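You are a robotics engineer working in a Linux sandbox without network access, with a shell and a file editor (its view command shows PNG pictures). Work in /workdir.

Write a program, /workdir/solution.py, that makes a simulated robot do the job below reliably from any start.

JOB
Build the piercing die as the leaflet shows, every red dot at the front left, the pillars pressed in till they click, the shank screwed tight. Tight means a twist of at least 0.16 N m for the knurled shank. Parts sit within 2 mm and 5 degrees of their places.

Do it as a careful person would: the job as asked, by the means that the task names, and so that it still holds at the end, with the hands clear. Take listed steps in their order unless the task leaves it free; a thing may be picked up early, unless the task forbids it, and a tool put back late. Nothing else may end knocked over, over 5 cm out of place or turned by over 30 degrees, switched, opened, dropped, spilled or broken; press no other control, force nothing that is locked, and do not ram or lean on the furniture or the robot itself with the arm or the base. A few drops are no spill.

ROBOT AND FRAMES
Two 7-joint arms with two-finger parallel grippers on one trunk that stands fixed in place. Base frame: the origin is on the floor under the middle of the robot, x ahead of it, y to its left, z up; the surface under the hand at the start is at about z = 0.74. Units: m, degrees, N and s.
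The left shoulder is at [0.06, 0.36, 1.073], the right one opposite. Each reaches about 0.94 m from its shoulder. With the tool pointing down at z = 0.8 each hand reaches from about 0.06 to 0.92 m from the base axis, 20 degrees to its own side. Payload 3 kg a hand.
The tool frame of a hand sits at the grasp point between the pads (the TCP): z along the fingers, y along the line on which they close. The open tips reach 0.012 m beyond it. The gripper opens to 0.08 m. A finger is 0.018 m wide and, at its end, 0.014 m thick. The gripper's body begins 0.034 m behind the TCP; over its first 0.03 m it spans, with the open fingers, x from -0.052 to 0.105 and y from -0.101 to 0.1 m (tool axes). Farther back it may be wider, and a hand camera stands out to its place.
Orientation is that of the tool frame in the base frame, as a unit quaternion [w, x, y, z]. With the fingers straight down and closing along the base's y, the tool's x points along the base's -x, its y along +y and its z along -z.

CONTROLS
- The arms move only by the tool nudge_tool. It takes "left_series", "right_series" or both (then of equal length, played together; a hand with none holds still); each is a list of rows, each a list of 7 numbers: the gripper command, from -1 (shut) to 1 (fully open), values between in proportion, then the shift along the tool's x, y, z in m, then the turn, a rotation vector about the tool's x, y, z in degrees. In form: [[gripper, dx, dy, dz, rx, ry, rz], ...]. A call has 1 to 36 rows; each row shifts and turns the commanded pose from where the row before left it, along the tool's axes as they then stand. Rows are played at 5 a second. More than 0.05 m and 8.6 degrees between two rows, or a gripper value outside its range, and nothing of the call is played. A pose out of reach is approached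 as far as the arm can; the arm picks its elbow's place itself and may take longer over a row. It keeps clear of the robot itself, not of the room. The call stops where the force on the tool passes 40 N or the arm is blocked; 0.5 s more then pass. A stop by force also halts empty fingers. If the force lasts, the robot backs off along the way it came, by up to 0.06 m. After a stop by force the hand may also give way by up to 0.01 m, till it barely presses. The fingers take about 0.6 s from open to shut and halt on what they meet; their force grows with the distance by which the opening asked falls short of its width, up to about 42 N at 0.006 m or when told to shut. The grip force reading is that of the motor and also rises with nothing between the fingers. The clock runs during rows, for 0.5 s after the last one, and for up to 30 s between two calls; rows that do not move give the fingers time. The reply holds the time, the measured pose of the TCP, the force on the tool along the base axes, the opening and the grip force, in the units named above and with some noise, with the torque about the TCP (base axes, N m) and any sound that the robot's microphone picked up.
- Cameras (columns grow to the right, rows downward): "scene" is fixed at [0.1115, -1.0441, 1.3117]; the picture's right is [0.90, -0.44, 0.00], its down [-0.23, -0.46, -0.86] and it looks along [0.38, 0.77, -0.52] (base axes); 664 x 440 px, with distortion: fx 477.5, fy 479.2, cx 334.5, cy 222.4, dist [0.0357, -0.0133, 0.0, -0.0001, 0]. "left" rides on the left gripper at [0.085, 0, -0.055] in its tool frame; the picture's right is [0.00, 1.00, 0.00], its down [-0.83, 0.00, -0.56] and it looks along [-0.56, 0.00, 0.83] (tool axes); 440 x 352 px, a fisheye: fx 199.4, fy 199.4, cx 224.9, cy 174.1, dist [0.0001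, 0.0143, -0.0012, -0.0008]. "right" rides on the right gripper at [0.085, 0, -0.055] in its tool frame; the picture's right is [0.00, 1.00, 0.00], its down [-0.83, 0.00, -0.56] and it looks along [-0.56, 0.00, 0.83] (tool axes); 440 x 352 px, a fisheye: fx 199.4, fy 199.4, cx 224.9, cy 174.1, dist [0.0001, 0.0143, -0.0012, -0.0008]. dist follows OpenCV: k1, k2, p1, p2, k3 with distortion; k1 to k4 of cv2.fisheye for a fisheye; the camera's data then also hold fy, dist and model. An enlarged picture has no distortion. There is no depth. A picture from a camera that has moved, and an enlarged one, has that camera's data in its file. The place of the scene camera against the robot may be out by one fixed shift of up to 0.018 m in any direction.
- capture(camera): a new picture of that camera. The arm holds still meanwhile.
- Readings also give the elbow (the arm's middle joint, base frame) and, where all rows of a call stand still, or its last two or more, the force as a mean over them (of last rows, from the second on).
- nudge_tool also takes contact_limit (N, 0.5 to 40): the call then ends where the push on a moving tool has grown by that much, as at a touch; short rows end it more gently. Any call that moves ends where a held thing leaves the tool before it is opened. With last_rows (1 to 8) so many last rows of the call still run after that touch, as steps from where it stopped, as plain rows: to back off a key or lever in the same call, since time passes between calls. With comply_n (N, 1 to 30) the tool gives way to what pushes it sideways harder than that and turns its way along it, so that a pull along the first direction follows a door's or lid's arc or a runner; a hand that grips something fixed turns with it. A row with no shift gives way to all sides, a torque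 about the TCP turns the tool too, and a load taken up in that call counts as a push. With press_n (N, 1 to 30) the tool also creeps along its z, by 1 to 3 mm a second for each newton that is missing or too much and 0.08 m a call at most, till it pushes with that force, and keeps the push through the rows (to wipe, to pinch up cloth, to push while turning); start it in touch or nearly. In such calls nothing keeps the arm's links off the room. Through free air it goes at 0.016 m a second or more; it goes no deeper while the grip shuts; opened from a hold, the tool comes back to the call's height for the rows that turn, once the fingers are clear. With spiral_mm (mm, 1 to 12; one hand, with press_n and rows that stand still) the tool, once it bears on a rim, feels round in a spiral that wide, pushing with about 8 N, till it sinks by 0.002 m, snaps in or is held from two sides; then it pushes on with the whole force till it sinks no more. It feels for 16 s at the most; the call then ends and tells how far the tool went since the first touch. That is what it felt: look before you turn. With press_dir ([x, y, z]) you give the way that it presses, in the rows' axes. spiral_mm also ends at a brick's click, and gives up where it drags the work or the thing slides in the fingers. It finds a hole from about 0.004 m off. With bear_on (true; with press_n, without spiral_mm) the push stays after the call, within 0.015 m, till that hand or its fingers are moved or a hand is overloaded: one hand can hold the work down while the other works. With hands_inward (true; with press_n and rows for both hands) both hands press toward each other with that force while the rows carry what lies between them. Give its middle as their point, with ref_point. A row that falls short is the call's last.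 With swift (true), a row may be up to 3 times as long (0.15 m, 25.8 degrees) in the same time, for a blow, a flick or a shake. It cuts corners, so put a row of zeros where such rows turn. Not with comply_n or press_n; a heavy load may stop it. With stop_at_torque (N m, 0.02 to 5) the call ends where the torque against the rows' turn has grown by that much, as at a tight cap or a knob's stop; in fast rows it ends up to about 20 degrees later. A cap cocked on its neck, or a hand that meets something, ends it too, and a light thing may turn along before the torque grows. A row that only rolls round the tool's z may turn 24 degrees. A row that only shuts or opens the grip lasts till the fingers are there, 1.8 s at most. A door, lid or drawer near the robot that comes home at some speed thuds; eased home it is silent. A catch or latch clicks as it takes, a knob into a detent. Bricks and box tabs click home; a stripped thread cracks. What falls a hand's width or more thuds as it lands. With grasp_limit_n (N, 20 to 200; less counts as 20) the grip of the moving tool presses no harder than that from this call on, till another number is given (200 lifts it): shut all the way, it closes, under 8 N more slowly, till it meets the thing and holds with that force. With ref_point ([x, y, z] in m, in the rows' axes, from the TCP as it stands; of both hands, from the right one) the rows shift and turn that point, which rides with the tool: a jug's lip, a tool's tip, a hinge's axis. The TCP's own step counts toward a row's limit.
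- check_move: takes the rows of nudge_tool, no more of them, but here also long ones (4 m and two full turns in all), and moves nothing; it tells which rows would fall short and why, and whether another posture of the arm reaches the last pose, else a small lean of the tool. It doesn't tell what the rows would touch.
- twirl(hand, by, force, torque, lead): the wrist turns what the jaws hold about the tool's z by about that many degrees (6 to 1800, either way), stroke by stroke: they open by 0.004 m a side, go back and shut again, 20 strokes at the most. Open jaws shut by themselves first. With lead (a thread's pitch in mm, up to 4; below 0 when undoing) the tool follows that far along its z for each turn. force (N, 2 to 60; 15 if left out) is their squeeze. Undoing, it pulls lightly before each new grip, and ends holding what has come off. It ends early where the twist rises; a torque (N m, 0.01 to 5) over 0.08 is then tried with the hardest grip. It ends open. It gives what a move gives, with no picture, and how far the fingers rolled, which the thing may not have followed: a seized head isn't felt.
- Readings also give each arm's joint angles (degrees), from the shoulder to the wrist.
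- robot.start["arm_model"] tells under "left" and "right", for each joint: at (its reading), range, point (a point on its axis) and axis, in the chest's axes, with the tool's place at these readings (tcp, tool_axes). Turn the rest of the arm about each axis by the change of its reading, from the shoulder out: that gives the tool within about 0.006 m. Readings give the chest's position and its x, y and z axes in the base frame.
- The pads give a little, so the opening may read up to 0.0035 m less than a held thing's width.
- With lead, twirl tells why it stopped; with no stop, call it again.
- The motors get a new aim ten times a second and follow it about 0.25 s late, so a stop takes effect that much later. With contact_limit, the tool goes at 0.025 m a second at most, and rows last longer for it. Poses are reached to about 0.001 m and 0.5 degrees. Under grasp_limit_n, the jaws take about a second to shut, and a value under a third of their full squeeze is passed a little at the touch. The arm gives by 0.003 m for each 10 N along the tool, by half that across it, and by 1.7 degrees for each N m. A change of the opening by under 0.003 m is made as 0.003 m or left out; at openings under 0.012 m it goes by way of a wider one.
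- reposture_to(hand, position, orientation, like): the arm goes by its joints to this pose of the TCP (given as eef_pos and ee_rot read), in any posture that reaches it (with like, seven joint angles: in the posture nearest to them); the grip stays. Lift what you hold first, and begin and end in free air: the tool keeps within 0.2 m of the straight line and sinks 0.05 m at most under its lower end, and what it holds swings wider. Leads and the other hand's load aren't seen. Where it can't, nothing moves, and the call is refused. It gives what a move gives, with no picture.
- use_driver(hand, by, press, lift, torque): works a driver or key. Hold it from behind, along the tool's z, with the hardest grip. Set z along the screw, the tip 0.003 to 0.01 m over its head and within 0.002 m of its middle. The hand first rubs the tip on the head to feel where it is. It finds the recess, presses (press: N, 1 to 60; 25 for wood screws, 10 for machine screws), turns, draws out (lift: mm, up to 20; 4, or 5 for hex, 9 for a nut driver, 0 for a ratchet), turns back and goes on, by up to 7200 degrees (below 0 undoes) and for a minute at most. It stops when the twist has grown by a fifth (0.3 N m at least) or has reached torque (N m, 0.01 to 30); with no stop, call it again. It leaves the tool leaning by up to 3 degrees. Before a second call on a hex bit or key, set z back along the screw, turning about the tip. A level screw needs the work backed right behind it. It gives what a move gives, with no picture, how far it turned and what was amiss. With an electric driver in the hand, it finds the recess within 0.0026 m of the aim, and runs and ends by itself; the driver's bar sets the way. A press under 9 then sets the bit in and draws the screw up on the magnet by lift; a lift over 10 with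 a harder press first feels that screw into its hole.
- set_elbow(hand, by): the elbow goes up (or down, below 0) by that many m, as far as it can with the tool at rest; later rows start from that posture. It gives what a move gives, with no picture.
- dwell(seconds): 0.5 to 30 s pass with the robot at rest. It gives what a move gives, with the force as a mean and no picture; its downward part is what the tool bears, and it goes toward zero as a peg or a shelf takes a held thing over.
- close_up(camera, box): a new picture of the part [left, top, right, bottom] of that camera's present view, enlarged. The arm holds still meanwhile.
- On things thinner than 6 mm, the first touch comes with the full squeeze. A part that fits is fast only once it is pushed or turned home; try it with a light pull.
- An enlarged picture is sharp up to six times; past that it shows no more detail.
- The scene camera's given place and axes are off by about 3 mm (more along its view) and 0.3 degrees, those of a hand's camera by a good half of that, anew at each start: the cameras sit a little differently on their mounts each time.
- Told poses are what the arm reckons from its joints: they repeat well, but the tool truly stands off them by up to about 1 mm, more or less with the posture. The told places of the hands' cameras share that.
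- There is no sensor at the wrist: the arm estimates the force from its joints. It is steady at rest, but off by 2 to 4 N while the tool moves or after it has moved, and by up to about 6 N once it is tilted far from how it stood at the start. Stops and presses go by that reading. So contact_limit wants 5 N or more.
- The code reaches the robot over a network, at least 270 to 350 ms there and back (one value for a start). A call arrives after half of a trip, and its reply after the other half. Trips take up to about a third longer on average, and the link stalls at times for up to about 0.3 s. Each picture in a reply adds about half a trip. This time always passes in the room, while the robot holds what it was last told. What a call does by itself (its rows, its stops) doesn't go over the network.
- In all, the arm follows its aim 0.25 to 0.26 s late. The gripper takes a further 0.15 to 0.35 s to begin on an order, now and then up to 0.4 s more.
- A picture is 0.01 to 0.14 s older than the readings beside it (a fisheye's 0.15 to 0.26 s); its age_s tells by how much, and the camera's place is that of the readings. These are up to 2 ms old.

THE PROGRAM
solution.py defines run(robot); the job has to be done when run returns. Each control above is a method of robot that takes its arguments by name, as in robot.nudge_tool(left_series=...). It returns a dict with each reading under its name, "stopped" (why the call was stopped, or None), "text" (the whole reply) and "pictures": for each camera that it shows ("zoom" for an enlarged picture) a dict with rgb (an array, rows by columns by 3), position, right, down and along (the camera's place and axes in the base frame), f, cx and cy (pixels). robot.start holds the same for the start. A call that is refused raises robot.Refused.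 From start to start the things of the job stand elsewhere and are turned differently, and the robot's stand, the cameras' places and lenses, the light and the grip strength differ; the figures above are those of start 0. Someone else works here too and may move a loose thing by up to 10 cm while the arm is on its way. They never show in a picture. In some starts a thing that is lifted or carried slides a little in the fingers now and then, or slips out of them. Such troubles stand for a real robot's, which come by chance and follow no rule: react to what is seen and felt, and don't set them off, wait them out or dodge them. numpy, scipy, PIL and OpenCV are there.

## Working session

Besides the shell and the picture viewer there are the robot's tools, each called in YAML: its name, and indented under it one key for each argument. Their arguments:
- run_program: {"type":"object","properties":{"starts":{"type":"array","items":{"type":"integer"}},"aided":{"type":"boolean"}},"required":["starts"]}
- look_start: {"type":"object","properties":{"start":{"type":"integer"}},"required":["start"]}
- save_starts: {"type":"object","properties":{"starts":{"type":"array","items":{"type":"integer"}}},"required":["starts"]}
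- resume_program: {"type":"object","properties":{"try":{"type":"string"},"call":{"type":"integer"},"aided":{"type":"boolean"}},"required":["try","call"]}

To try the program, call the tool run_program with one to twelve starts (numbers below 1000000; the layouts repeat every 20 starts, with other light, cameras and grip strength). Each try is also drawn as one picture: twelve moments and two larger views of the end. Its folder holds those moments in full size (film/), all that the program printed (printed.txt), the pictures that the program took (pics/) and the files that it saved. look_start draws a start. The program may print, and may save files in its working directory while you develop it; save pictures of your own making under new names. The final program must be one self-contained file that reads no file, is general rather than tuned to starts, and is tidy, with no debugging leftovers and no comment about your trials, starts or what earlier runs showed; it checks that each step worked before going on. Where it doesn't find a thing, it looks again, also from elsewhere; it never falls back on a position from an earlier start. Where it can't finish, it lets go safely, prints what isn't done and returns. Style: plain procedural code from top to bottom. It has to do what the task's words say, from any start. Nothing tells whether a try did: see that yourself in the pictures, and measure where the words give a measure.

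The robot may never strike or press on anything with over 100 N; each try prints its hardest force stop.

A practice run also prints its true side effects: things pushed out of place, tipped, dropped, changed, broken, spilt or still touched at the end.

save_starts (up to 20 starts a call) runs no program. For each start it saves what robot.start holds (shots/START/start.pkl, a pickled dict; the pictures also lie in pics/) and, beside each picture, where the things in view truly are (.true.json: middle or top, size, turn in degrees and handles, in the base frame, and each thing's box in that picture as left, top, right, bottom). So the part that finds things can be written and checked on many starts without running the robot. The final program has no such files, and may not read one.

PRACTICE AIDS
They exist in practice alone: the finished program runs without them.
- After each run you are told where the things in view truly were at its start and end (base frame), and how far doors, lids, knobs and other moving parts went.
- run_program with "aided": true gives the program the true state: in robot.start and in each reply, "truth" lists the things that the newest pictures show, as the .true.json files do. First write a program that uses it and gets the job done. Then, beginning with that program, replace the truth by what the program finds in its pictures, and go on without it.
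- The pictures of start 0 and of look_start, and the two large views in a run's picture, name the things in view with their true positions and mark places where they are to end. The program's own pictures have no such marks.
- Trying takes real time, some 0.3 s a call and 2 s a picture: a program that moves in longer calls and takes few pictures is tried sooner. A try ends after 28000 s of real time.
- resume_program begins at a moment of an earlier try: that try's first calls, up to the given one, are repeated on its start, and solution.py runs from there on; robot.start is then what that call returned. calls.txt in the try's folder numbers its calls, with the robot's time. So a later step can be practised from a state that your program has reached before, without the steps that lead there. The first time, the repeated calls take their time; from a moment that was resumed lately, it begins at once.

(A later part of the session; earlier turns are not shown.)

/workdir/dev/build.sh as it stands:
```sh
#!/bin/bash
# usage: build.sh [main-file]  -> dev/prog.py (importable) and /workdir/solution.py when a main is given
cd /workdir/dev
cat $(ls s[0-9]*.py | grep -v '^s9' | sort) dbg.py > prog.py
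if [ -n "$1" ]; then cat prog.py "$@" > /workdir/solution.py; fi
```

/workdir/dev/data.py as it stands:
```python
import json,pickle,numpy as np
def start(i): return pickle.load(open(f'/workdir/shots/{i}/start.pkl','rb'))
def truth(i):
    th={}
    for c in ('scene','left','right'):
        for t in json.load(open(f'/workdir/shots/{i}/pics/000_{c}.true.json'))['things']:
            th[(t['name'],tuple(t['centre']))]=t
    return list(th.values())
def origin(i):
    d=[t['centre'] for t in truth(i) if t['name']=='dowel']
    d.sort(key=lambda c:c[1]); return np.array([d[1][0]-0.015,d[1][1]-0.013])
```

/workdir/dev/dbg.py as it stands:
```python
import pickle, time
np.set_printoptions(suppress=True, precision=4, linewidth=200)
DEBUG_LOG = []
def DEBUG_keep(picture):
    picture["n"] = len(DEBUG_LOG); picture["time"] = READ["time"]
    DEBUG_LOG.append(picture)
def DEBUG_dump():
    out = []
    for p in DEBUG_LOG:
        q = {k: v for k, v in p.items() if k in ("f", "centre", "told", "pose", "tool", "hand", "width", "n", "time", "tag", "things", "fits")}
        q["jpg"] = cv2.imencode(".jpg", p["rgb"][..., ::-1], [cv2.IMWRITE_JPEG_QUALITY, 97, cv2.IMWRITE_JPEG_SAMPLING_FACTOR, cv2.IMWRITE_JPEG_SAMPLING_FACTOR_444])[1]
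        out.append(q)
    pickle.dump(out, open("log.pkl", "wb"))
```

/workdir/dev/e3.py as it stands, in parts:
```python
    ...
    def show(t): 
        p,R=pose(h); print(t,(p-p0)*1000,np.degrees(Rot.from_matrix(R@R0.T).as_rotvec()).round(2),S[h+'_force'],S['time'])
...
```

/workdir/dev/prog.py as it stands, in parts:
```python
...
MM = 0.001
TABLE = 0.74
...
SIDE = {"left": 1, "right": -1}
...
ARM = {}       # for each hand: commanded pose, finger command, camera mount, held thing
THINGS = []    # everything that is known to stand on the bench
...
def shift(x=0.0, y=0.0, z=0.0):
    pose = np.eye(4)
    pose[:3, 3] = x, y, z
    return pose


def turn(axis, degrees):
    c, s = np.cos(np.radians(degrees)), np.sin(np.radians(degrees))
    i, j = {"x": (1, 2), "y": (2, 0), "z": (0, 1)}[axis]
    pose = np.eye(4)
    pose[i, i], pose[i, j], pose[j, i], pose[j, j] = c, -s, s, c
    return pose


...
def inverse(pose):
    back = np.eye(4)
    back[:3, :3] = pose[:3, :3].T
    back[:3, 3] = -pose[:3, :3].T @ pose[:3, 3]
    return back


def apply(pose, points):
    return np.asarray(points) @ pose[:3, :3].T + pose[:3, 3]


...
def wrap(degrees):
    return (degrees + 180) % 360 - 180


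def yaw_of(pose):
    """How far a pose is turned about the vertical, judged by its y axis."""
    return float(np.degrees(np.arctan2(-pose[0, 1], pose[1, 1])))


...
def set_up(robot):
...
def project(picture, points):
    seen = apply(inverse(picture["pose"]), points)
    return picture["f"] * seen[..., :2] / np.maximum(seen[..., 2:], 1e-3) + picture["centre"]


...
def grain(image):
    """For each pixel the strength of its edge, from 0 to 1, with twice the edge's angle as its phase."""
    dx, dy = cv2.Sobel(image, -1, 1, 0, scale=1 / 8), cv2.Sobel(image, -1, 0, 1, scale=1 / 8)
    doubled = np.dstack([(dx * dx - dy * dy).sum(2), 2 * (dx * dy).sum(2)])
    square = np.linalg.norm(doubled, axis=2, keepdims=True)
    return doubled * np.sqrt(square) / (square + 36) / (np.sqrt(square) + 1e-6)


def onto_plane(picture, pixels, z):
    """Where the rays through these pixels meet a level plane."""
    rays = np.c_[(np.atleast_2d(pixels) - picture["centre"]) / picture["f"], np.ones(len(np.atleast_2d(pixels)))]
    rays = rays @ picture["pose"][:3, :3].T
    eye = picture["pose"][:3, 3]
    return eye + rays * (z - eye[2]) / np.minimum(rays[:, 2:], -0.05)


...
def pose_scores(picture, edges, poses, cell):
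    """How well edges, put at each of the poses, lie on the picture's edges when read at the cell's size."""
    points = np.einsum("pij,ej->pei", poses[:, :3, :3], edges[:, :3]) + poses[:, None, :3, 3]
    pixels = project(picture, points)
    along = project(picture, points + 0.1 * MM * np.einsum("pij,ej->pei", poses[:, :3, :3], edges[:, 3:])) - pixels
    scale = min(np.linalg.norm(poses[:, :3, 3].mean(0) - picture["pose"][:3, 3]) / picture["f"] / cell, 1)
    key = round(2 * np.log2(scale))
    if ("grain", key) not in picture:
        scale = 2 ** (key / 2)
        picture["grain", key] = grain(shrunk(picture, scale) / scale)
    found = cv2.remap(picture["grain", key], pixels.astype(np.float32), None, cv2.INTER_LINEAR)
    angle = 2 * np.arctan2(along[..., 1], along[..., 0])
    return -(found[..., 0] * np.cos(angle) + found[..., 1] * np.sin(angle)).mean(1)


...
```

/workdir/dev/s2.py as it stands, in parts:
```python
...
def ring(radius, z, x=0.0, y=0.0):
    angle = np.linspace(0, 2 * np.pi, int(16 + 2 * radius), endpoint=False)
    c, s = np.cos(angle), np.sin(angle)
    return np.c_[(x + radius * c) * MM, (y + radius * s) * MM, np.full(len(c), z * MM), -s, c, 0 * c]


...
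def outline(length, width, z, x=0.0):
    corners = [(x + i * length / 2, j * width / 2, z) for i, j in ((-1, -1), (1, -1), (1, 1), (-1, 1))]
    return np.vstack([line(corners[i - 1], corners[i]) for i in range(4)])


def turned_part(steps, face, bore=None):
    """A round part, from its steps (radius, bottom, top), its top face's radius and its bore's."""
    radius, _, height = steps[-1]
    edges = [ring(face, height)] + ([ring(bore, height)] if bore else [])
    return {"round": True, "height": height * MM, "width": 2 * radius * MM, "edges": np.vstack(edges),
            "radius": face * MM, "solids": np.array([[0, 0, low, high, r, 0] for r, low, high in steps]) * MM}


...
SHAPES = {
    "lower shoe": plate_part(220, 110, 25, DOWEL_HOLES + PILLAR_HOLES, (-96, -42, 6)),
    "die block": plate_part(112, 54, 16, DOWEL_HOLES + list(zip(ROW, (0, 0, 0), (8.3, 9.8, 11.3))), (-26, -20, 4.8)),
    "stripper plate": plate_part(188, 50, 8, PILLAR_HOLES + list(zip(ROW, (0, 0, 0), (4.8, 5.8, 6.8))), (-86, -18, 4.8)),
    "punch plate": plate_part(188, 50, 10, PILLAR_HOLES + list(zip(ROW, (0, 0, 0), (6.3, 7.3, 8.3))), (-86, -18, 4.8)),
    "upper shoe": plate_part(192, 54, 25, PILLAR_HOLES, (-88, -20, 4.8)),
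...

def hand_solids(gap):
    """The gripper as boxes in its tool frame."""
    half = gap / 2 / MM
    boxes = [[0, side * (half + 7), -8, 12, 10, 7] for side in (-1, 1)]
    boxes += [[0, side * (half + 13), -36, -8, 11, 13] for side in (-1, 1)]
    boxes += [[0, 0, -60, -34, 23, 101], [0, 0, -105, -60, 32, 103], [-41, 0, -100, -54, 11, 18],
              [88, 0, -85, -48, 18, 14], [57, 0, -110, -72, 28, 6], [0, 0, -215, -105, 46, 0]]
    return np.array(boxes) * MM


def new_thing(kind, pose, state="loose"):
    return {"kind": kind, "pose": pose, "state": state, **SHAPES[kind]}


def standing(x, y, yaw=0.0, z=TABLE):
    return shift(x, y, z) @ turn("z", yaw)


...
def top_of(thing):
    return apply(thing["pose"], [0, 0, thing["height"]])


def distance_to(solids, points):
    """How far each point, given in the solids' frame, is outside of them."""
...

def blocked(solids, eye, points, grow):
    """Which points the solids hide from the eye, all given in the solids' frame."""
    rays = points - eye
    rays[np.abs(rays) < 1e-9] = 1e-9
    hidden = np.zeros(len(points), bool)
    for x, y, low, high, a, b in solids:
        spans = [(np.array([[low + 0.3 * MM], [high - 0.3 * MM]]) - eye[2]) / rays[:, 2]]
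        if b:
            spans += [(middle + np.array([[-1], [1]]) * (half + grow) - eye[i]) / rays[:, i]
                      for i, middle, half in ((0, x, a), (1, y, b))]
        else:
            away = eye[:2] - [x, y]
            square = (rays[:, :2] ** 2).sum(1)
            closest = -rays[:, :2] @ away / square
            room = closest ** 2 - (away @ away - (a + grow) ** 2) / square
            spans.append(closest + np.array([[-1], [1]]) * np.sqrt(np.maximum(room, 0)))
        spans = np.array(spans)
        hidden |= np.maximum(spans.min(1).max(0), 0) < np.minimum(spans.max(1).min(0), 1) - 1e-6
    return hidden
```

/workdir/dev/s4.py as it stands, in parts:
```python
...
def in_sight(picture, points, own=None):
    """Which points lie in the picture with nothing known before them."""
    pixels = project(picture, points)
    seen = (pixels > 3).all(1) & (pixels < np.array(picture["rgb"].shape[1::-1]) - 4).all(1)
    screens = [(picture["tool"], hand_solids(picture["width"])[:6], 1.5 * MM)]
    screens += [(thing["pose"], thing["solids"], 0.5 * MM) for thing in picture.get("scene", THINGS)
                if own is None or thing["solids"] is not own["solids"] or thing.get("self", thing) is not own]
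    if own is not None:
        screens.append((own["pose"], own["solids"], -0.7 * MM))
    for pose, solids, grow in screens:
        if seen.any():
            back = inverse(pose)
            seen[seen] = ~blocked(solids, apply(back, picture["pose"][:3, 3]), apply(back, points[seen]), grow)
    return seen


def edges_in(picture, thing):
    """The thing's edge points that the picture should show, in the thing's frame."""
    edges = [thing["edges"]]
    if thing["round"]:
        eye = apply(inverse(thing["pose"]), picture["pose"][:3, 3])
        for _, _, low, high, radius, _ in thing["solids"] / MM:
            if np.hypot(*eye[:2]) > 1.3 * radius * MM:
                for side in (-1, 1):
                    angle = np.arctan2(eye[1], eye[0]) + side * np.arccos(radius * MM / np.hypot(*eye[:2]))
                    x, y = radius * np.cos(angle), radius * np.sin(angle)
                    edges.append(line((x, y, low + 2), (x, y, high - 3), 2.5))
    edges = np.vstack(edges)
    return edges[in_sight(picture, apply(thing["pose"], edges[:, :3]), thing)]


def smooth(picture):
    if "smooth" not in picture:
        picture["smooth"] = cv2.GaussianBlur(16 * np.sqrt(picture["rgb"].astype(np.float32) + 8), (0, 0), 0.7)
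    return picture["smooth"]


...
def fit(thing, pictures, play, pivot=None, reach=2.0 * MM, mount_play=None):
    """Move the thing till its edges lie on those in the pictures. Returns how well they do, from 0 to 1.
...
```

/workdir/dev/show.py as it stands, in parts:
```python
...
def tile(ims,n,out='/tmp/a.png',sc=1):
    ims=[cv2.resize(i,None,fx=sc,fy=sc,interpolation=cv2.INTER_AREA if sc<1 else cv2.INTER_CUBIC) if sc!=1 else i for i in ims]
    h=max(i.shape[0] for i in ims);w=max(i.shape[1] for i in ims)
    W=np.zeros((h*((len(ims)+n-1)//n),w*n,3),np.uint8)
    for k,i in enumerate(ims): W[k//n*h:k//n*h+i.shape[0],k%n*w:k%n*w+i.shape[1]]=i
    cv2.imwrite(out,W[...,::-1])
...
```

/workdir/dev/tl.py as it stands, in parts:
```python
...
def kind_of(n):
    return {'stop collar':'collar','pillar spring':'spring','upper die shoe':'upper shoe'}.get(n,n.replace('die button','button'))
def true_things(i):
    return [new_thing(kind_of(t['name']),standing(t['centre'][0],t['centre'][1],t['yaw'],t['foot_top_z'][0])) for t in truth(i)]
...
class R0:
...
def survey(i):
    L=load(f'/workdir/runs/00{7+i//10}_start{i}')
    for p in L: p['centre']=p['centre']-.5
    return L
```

```bash
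cd /workdir/dev; python3 - <<'EOF'
import re
s=open('s2.py').read()
a=s.index('def turned_part'); b=s.index('def hand_solids')
s=s[:a]+'''def turned_part(colour, steps, face, bore=0.0):
    """A round part, from its steps (radius, bottom, top), its top face's radius and its bore's."""
    radius, _, height = steps[-1]
    edges = [ring(face, height)] + ([ring(bore, height)] if bore else [])
    return {"round": True, "colour": colour, "height": height * MM, "width": 2 * radius * MM,
            "radius": radius * MM, "edges": np.vstack(edges), "face": ring((face + bore) / 2, height)[:, :3],
            "solids": np.array([[0, 0, low, high, r, 0] for r, low, high in steps]) * MM}


def plate_part(colour, length, width, height, holes, dot):
    """A plate, with its holes (x, y, radius at the top) and its red dot (x, y, radius)."""
    edges = [outline(length, width, height)] + [ring(r, height, x, y) for x, y, r in holes + [dot]]
    edges += [ring(r - 1, height - 1, x, y) for x, y, r in holes]
    return {"round": False, "colour": colour, "height": height * MM, "width": width * MM,
            "radius": length / 2 * MM, "edges": np.vstack(edges), "dot": np.array([*dot[:2], height]) * MM,
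            "face": outline(length - 12, width - 12, height)[:, :3], "holes": holes + [dot],
            "solids": np.array([[0, 0, 0, height, length / 2, width / 2]]) * MM}


def row_of_holes(*radii):
    return [(x, 0, radius) for x, radius in zip(ROW, radii)]


SIZES = ("small", "medium", "large")
ROW = (-24, 0, 25)
DOWEL_HOLES = [(-44, -15, 7.3), (46, 11, 7.3)]
PILLAR_HOLES = [(-76, 0, 10.3), (76, 0, 10.3)]

SHAPES = {
    "lower shoe": plate_part("blue", 220, 110, 25, DOWEL_HOLES + PILLAR_HOLES, (-96, -42, 6)),
    "die block": plate_part("steel", 112, 54, 16, DOWEL_HOLES + row_of_holes(8.3, 9.8, 11.3), (-26, -20, 4.8)),
    "stripper plate": plate_part("black", 188, 50, 8, PILLAR_HOLES + row_of_holes(4.8, 5.8, 6.8), (-86, -18, 4.8)),
    "punch plate": plate_part("steel", 188, 50, 10, PILLAR_HOLES + row_of_holes(6.3, 7.3, 8.3), (-86, -18, 4.8)),
    "upper shoe": plate_part("blue", 192, 54, 25, PILLAR_HOLES, (-88, -20, 4.8)),
    "dowel": turned_part("steel", [(6, 0, 28)], 5),
    "pillar": turned_part("steel", [(9, 0, 130)], 7),
    "collar": turned_part("brass", [(15, 0, 30)], 14.3, 10.3),
    "spring": turned_part("yellow", [(15, 0, 32)], 15, 10),
    "shank": turned_part("black", [(5, 0, 12), (15.2, 12, 52)], 13),
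    "rack": {"round": False, "height": 30 * MM, "radius": 122 * MM, "edges": outline(200, 44, 30),
             "holes": [(x, 0, 12) for x in range(-112, 113, 8)],
             "solids": np.array([[0, 0, 0, 30, 100, 22], [0, 0, 0, 6, 122, 12]]) * MM},
    "leaflet": {"round": False, "radius": 330 * MM, "solids": np.array([[85, 0, -20, 315, 85, 215]]) * MM},
}
for step, size in enumerate(SIZES):
    SHAPES[size + " button"] = turned_part("black", [(7 + 1.5 * step, 0, 26)], 6.2 + 1.5 * step, 3.9 + step)
    SHAPES[size + " punch"] = turned_part("steel", [(3 + step, 0, 19), (5 + step, 19, 46), (8 + step, 46, 56)],
                                          7.2 + step)
SHAPES["spring"]["edges"] = np.vstack([ring(15, 29), ring(10, 29)])
SHAPES["upper shoe"]["edges"] = np.vstack([SHAPES["upper shoe"]["edges"], ring(19, 33), ring(6, 33)])
SHAPES["upper shoe"]["solids"] = np.vstack([SHAPES["upper shoe"]["solids"], np.array([0, 0, 25, 33, 19, 0]) * MM])
SHAPES["upper shoe"]["holes"] += [(0, 0, 22)]

TWICE = ("dowel", "pillar", "collar", "spring", "rack")
IN_RACK = {"dowel": 49 * MM, "pillar": 136 * MM, "shank": 70 * MM}    # how high their tops stand at first


'''+s[b:]
s=s.replace('''def blocked(solids, eye, points, grow):
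    """Which points the solids hide from the eye, all given in the solids' frame."""''','''def blocked(solids, eye, points, grow, trim):
    """Which points the solids, made wider and shorter by so much, hide from the eye; all in their frame."""''').replace("[[low + 0.3 * MM], [high - 0.3 * MM]]","[[low + trim], [high - trim]]")
open('s2.py','w').write(s)
s=open('s4.py').read()
a=s.index('    screens = [(picture'); b=s.index('def edges_in')
s=s[:a]+'''    screens = [(picture["tool"], hand_solids(picture["width"])[:6], 1.5 * MM, 0)]
    screens += [(thing["pose"], thing["solids"], 0.5 * MM, 0.3 * MM) for thing in THINGS if thing is not own]
    if own is not None:
        screens.append((own["pose"], own["solids"], -0.7 * MM, 3.2 * MM if own["kind"] == "spring" else 1.2 * MM))
    for pose, solids, grow, trim in screens:
        if seen.any():
            back = inverse(pose)
            seen[seen] = ~blocked(solids, apply(back, picture["pose"][:3, 3]), apply(back, points[seen]), grow, trim)
    return seen


'''+s[b:]
open('s4.py','w').write(s)
EOF
cat > s5.py <<'EOF'
# ---------------------------------------------------------------- finding things

FAMILIES = [("lower shoe", "upper shoe", "die block", "stripper plate", "punch plate"), ("collar", "spring"),
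            ("shank",), ("pillar",), ("dowel",), ("rack",),
            tuple(size + " button" for size in SIZES), tuple(size + " punch" for size in SIZES)]


def known(kind, state=None):
    return [thing for thing in THINGS if thing["kind"] == kind and state in (None, thing["state"])]


def forget(thing):
    THINGS[:] = [other for other in THINGS if other is not thing]


def missing():
    return [kind for kind in SHAPES if len(known(kind)) < 1 + (kind in TWICE)]


def grain(image):
    """For each pixel the strength of its edge, from 0 to 1, with twice the edge's angle as its phase."""
    dx, dy = cv2.Sobel(image, -1, 1, 0, scale=1 / 8), cv2.Sobel(image, -1, 0, 1, scale=1 / 8)
    doubled = np.dstack([(dx * dx - dy * dy).sum(2), 2 * (dx * dy).sum(2)])
    return doubled / (np.linalg.norm(doubled, axis=2, keepdims=True) + 36)


def onto_plane(picture, pixels, z):
    """Where the rays through these pixels meet a level plane."""
    slopes = (np.atleast_2d(pixels) - picture["centre"]) / picture["f"]
    rays = np.c_[slopes, np.ones(len(slopes))] @ picture["pose"][:3, :3].T
    eye = picture["pose"][:3, 3]
    return eye + rays * (z - eye[2]) / np.minimum(rays[:, 2:], -0.05)


def coarse(picture, point, cell):
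    """The picture blurred to the size of a cell at that point, and how many pixels wide the cell is."""
    pixels = max(cell * picture["f"] / np.linalg.norm(point - picture["pose"][:3, 3]), 1)
    return cv2.GaussianBlur(smooth(picture), (0, 0), 0.4 * pixels), pixels


def from_above(picture, image, corner, size, cell, z):
    """An image of the picture's size laid onto a level plane, with columns along x and rows along y."""
    back = inverse(picture["pose"])
    lens = np.array([[picture["f"], 0, picture["centre"][0]], [0, picture["f"], picture["centre"][1]], [0, 0, 1]])
    plane = lens @ np.c_[back[:3, :2] * cell, apply(back, [*corner, z])]
    return cv2.warpPerspective(image, plane, tuple(size), flags=cv2.INTER_LINEAR | cv2.WARP_INVERSE_MAP)


def blank(picture):
    return np.ones(picture["rgb"].shape[:2], np.float32)


def paint_out(picture, mask, points):
    if apply(inverse(picture["pose"]), points)[:, 2].min() > 0.01:
        cv2.fillConvexPoly(mask, cv2.convexHull(project(picture, points).round().astype(np.int32)), 0)


def unexplained(picture):
    """1 where the picture's rings are not those of a known thing."""
    mask = blank(picture)
    for thing in THINGS:
        if thing["round"]:
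            rims = [ring(thing["radius"] / MM + 1.5, z)[:, :3] for z in (0, thing["height"] / MM)]
            paint_out(picture, mask, apply(thing["pose"], np.vstack(rims)))
        for x, y, radius in thing.get("holes", []):
            paint_out(picture, mask, apply(thing["pose"], ring(radius + 1.5, thing["height"] / MM, x, y)[:, :3]))
    return mask


def ring_places(pictures, radius, z, cell=1.25 * MM):
    """The places where the pictures agree on a level ring of about this radius, best first."""
    reach = int(radius / cell) + 4
    spot = np.arange(-reach, reach + 1) + 1j * np.arange(-reach, reach + 1)[:, None]
    kernel = np.exp(-(np.abs(spot) - radius / cell) ** 2 / 1.5) * np.exp(2j * np.angle(spot))
    kernel /= np.abs(kernel).sum()
    spans = np.array([onto_plane(picture, np.array([(0, 0), (1, 0), (0, 1), (1, 1)]) * picture["rgb"].shape[1::-1], z)
                      for picture in pictures])[..., :2].clip([0.1, -1.1], [1.1, 0.8])
    low = spans.min((0, 1))
    total, views = np.zeros((2, *((spans.max((0, 1)) - low) / cell).astype(int)[::-1] + 1), np.float32)
    for picture, span in zip(pictures, spans):
        first, last = (((end - low) / cell).astype(int) for end in (span.min(0), span.max(0)))
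        if (last - first).min() < 2 * reach:
            continue
        layers = np.dstack([coarse(picture, np.r_[span.mean(0), z], cell)[0], unexplained(picture)])
        layers, inside = (from_above(picture, image, low + first * cell, last - first, cell, z)
                          for image in (layers, blank(picture)))
        edges = grain(layers[..., :3].copy()) * layers[..., 3:]
        answer = cv2.filter2D(edges[..., 0], -1, kernel.real) + cv2.filter2D(edges[..., 1], -1, kernel.imag)
        inside = cv2.erode(inside, np.ones((2 * reach - 3,) * 2), borderValue=0)
        window = np.s_[first[1]:last[1], first[0]:last[0]]
        total[window] += cv2.GaussianBlur(cv2.dilate(answer, np.ones((3, 3))), (0, 0), 1) * inside
        views[window] += inside
    agreed = total / (views + 0.5)
    rows, columns = np.nonzero((agreed >= cv2.dilate(agreed, np.ones((reach, reach)))) & (agreed > 0.12))
    return [np.r_[low + cell * np.array([columns[i], rows[i]]), z] for i in np.argsort(-agreed[rows, columns])]


def best_pose(thing, pictures, poses, cell):
    """Put the thing at that one of the poses where its edges, read at the cell's size, show best."""
    total = np.zeros(len(poses))
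    for picture in pictures:
        thing["pose"] = poses[len(poses) // 2]
        edges = edges_in(picture, thing) if thing["round"] else thing["edges"][::3]
        points, along = (np.einsum("pij,ej->pei", poses[:, :3, :3], part) for part in (edges[:, :3], edges[:, 3:]))
        points = points + poses[:, None, :3, 3]
        pixels = project(picture, points)
        if not ((pixels > 0) & (pixels < picture["rgb"].shape[1::-1])).all(-1).any():
            continue
        along = project(picture, points + 0.1 * MM * along) - pixels
        image, size = coarse(picture, points.mean((0, 1)), cell)
        found = cv2.remap(grain(image * size), pixels.astype(np.float32), None, cv2.INTER_LINEAR)
        angle = 2 * np.arctan2(along[..., 1], along[..., 0])
        total -= (found[..., 0] * np.cos(angle) + found[..., 1] * np.sin(angle)).sum(1)
    thing["pose"] = poses[total.argmax()]


def hues(picture):
    """The picture's colours against the bench's."""
    return np.log(smooth(picture) / ARM[picture["hand"]]["bench"])


def has_its_colour(thing, pictures):
    points = apply(thing["pose"], thing["face"])
    if thing["colour"] in ("brass", "yellow"):
        points = np.vstack([points - depth * thing["pose"][:3, 2] for depth in (0, 5 * MM, 10 * MM, 15 * MM)])
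    samples = []
    for picture in pictures:
        columns, rows = project(picture, points[in_sight(picture, points, thing) | np.tile(
            in_sight(picture, points[:len(thing["face"])], thing), len(points) // len(thing["face"]))]).T
        inside = np.clip(rows.round().astype(int), 0, 439), np.clip(columns.round().astype(int), 0, 439)
        if len(rows):
            samples.append(hues(picture)[inside])
    if not samples:
        return False
    red, green, blue = np.vstack(samples).T
    tint, light, warmth = np.median(blue - red), np.median(green), np.median((red - green) / np.maximum(red - blue, 0.1))
    thing["DEBUG_colour"] = np.round([tint, light, warmth], 2)  # DEBUG
    return {"blue": tint > 0.33, "steel": 0.06 < tint < 0.33 and light > -0.13,
            "black": 0.06 < tint < 0.33 and light < 0.02,
            "brass": tint < -0.08 and warmth > 0.11, "yellow": tint < -0.08 and warmth <= 0.11}[thing["colour"]]


def red_dots(picture):
    red, green, blue = np.moveaxis(hues(picture), 2, 0)
    _, _, stats, middles = cv2.connectedComponentsWithStats(((red - green > 0.1) & (blue - green > 0.03)).astype(np.uint8))
    return [middle for (_, _, w, h, area), middle in zip(stats[1:], middles[1:])
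            if area > 20 and area > 0.55 * w * h and 0.4 < w / h < 2.5]


def is_free(point):
    """Whether nothing known stands at this place on the bench."""
    return all(distance_to(thing["solids"], apply(inverse(thing["pose"]), [point]))[0] > 2 * MM for thing in THINGS)


def swung_round(kind, pictures, place, anchor):
    """A flat thing that has its anchor point above that place, turned as the pictures show it."""
    thing = new_thing(kind, np.eye(4))
    poses = [standing(*place[:2], yaw) @ shift(-anchor[0], -anchor[1]) for yaw in np.arange(0, 360, 1.2)]
    best_pose(thing, pictures, np.array(poses), 2.5 * MM)
    return thing


def guesses(family, pictures):
    """Lists of things that might be there, one list for each place."""
    shape = SHAPES[family[len(family) // 2]]
    if shape["round"]:
        top = TABLE + IN_RACK.get(family[0], shape["height"])
        places = ring_places(pictures, np.linalg.norm(shape["edges"][0, :2]) + 0.3 * MM, top - 0.5 * MM)
        places = [place for place in places if is_free(np.r_[place[:2], TABLE + 4 * MM]) or family[0] in IN_RACK]
        return [[new_thing(kind, standing(*place[:2], z=TABLE + IN_RACK.get(kind, SHAPES[kind]["height"])
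                                          - SHAPES[kind]["height"])) for kind in family] for place in places[:10]]
    if family == ("rack",):
        return [[swung_round("rack", pictures, top_of(thing), (75 * MM, 0))] for thing in known("shank") + known("pillar")]
    lists, places = [], []
    for picture in pictures:
        for pixel in red_dots(picture):
            place = onto_plane(picture, pixel, TABLE + 16 * MM)[0]
            if is_free(np.r_[place[:2], TABLE + 4 * MM]) and all(np.linalg.norm(place - old) > 15 * MM for old in places):
                places.append(place)
                lists.append([swung_round(kind, pictures, onto_plane(picture, pixel, TABLE + SHAPES[kind]["height"])[0],
                                          SHAPES[kind]["dot"]) for kind in family if kind in missing()])
    return lists


def take_stock(pictures, wanted=None):
    """Add the missing things that the pictures show."""
    for family in FAMILIES:
        if not set(family) & set(missing()) & set(wanted or SHAPES):
            continue
        winners = []
        for things in guesses(family, pictures):
            rated = [(fit(thing, pictures, [3, 3, 0, 0, 0, 1.5], reach=3 * MM), thing) for thing in things]
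            rated = [entry for entry in rated if "colour" not in entry[1] or has_its_colour(entry[1], pictures)]
            DEBUG_rated(things, rated)  # DEBUG
            winners += sorted(rated, key=lambda entry: -entry[0])[:1]
        for score, thing in sorted(winners, key=lambda entry: -entry[0]):
            spot = apply(thing["pose"], [0, 0, 0.85 * thing["height"]])
            if thing["kind"] == "rack":
                spot = apply(thing["pose"], [0, 18 * MM, 20 * MM])
            if score > 0.25 and thing["kind"] in missing() and is_free(spot):
                thing["DEBUG_score"] = score  # DEBUG
                THINGS.append(thing)


def find_leaflet(pictures, cell=3 * MM):
    """Add the leaflet, found by its foot: a straight pale edge of known length behind the lower shoe."""
    corner, size = known("lower shoe")[0]["pose"][:2, 3] + [0.03, -0.51], np.array([130, 340])
    pale, views = np.zeros((2, *size[::-1]), np.float32)
    for picture in pictures:
        red, _, blue = np.moveaxis(hues(picture), 2, 0)
        pale += from_above(picture, np.float32(blue - red > 0.08) - 0.5, corner, size, cell, TABLE)
        views += from_above(picture, blank(picture), corner, size, cell, TABLE)
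    pale /= views + 0.3
    spot = (np.arange(-85, 86) + 1j * np.arange(-85, 86)[:, None]) * cell / MM
    best = (0.0, None)
    for yaw in np.arange(-36, 36.1, 1.0):
        turned = spot * np.exp(-1j * np.radians(yaw))
        board = (np.abs(turned.real - 10) < 10) & (np.abs(turned.imag) < 210)
        border = (np.abs(turned.real) < 20) & (np.abs(turned.imag) < 240) & ~board
        answer = cv2.filter2D(pale, -1, board / board.sum() - border / border.sum(), borderType=cv2.BORDER_CONSTANT)
        row, column = np.unravel_index(answer.argmax(), answer.shape)
        best = max(best, (answer.max(), (*(corner + cell * np.array([column, row])), yaw)), key=lambda entry: entry[0])
    if best[0] > 0.4:
        THINGS.append(new_thing("leaflet", standing(*best[1]) @ turn("y", 30), "fixed"))
        THINGS[-1]["DEBUG_score"] = best[0]  # DEBUG


EOF
cat >> dbg.py <<'EOF'
DEBUG_V=[0]
def DEBUG_rated(things,rated):
    if DEBUG_V[0] and things: print('   ',things[0]['pose'][:2,3].round(3),[(t['kind'],round(s,2)) for s,t in rated],[t.get('DEBUG_colour') for t in things[:1]])
EOF
./build.sh; cat > t9.py <<'EOF'
from tl import *
import time
DEBUG_V[0]=len(sys.argv)>2
for i in eval(sys.argv[1]):
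    set_up(R0(i)); L=survey(i); T=true_things(i)
    for h in SIDE: ARM[h]['bench']=np.median(np.vstack([smooth(p)[::8,::8].reshape(-1,3) for p in L if p['hand']==h]),0)
    t0=time.time(); take_stock(L,['lower shoe']); find_leaflet(L); take_stock(L)
    bad=[]
    for t in THINGS:
        c=[u for u in T if u['kind']==t['kind']]
        if c:
            u=min(c,key=lambda u:np.linalg.norm(u['pose'][:2,3]-t['pose'][:2,3])); d=np.linalg.norm(u['pose'][:2,3]-t['pose'][:2,3])/MM
            if d>4 or (not t['round'] and abs(wrap(yaw_of(u['pose'])-yaw_of(t['pose'])))>2): bad.append((t['kind'],round(d),round(t['DEBUG_score'],2)))
    o=known('lower shoe')[0]['pose'][:2,3]
    print(i,round(time.time()-t0),'miss',missing(),'bad',bad,'low',[(t['kind'],round(t['DEBUG_score'],2)) for t in THINGS if t['DEBUG_score']<.42],
      *[f"{t['kind'][:2]}({(t['pose'][0,3]-o[0])/MM:.0f},{(t['pose'][1,3]-o[1])/MM:.0f}"+(f",{yaw_of(t['pose']):.0f})" if not t['round'] else ')') for k in('lower shoe','leaflet','rack','pillar','shank') for t in known(k)],flush=True)
EOF
python3 t9.py "range(0,10)" > /tmp/o1 2>&1 & python3 t9.py "range(10,20)" > /tmp/o2 2>&1; wait; cat /tmp/o1 /tmp/o2
```

```text
0 54 miss [] bad [('large punch', 380, 0.26)] low [('large punch', 0.26)] lo(0,0,-90) le(195,9,15) ra(40,285,90) ra(41,-285,-90) pi(40,363) pi(40,307) sh(41,-359)
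1 34 miss [] bad [('spring', 5, 0.39)] low [('collar', 0.42), ('spring', 0.39)] lo(0,0,-90) le(195,24,-3) ra(40,-285,-90) ra(40,282,90) pi(41,360) pi(41,305) sh(40,-359)
2 33 miss ['collar'] bad [('spring', 470, 0.54), ('spring', 494, 0.51)] low [] lo(0,0,-90) le(201,12,-7) ra(40,-285,-90) ra(40,285,90) pi(41,362) pi(41,306) sh(40,-359)
3 36 miss [] bad [] low [] lo(0,0,-90) le(225,21,2) ra(40,-285,-90) ra(42,285,90) pi(42,362) pi(42,306) sh(40,-359)
4 41 miss [] bad [('die block', 3, 0.35), ('collar', 5, 0.59), ('medium button', 4, 0.63)] low [('die block', 0.35), ('rack', 0.4), ('large punch', 0.42)] lo(0,0,-90) le(213,72,-15) ra(40,-285,-90) ra(42,287,89) pi(44,365) pi(44,308) sh(41,-359)
5 38 miss [] bad [] low [] lo(0,0,-90) le(198,105,6) ra(40,-285,-90) ra(40,286,90) pi(41,309) pi(40,365) sh(39,-359)
6 102 miss [] bad [('spring', 7, 0.32)] low [('spring', 0.32), ('large button', 0.39)] lo(0,0,-90) le(126,111,8) ra(40,-285,-90) ra(41,285,90) pi(41,364) pi(41,308) sh(40,-359)
7 56 miss [] bad [] low [('stripper plate', 0.39), ('spring', 0.39), ('spring', 0.39)] lo(0,0,-90) le(171,24,1) ra(39,-284,-90) ra(38,288,90) pi(39,366) pi(38,310) sh(39,-359)
8 50 miss ['collar', 'small punch', 'large punch'] bad [('spring', 525, 0.6)] low [('upper shoe', 0.42), ('die block', 0.4), ('lower shoe', 0.39), ('small button', 0.33)] lo(0,0,-90) le(186,66,-3) ra(40,282,90) ra(40,-284,-90) pi(40,360) pi(40,304) sh(40,-359)
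9 66 miss ['medium button'] bad [('punch plate', 4, 0.52), ('upper shoe', 5, 0.43), ('spring', 4, 0.39), ('small button', 5, 0.31)] low [('lower shoe', 0.42), ('collar', 0.4), ('spring', 0.39), ('small button', 0.31)] lo(0,0,-90) le(180,-111,4) ra(40,-286,-90) ra(37,281,90) pi(37,359) pi(37,302) sh(40,-359)
10 40 miss [] bad [('spring', 4, 0.51), ('spring', 4, 0.45), ('dowel', 430, 0.46)] low [('stripper plate', 0.4), ('die block', 0.39)] lo(0,0,-90) le(195,-87,-0) ra(41,-285,-90) ra(39,285,91) pi(38,360) pi(38,304) sh(41,-359)
11 40 miss ['collar'] bad [('spring', 288, 0.59)] low [] lo(0,0,-90) le(189,120,4) ra(40,-285,-90) ra(40,287,90) pi(40,365) pi(40,309) sh(40,-359)
12 42 miss ['collar', 'small punch'] bad [('large button', 205, 0.28)] low [('rack', 0.41), ('large button', 0.28)] lo(0,0,-90) le(192,-123,3) ra(40,-285,-90) ra(42,284,89) pi(44,361) pi(44,305) sh(40,-359)
13 44 miss ['collar'] bad [('spring', 579, 0.57)] low [('stripper plate', 0.4)] lo(0,0,-90) le(210,57,14) ra(40,-285,-90) ra(39,284,91) pi(37,363) pi(38,305) sh(40,-359)
14 37 miss ['large button'] bad [] low [] lo(0,0,-90) le(207,-57,-2) ra(40,-285,-90) ra(41,285,90) pi(42,308) pi(41,364) sh(40,-359)
15 63 miss [] bad [] low [] lo(0,0,-90) le(171,60,9) ra(40,-285,-90) ra(39,285,90) pi(39,307) pi(39,363) sh(40,-359)
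16 63 miss [] bad [('small button', 5, 0.55)] low [('lower shoe', 0.29)] lo(0,0,-90) le(177,9,-3) ra(40,-289,-90) ra(40,284,90) pi(40,362) pi(40,306) sh(40,-362)
17 51 miss [] bad [('stripper plate', 4, 0.62), ('collar', 4, 0.67), ('collar', 5, 0.55), ('small button', 4, 0.58)] low [('lower shoe', 0.39)] lo(0,0,-89) le(186,48,4) ra(41,-285,-90) ra(38,282,90) pi(39,304) pi(38,360) sh(41,-359)
18 37 miss ['die block', 'small button'] bad [('spring', 6, 0.35), ('medium button', 207, 0.42)] low [('collar', 0.42), ('spring', 0.35), ('dowel', 0.37), ('dowel', 0.37), ('medium button', 0.42)] lo(0,0,-90) le(204,-9,-1) ra(40,-285,-90) ra(35,286,90) pi(35,363) pi(35,307) sh(40,-359)
19 48 miss ['collar', 'large punch'] bad [('spring', 616, 0.61), ('large button', 615, 0.31), ('medium button', 1041, 0.28)] low [('upper shoe', 0.4), ('large button', 0.31), ('medium button', 0.28)] lo(0,0,-90) le(195,111,-2) ra(40,286,90) ra(40,-285,-90) pi(40,365) pi(40,309) sh(40,-359)
```

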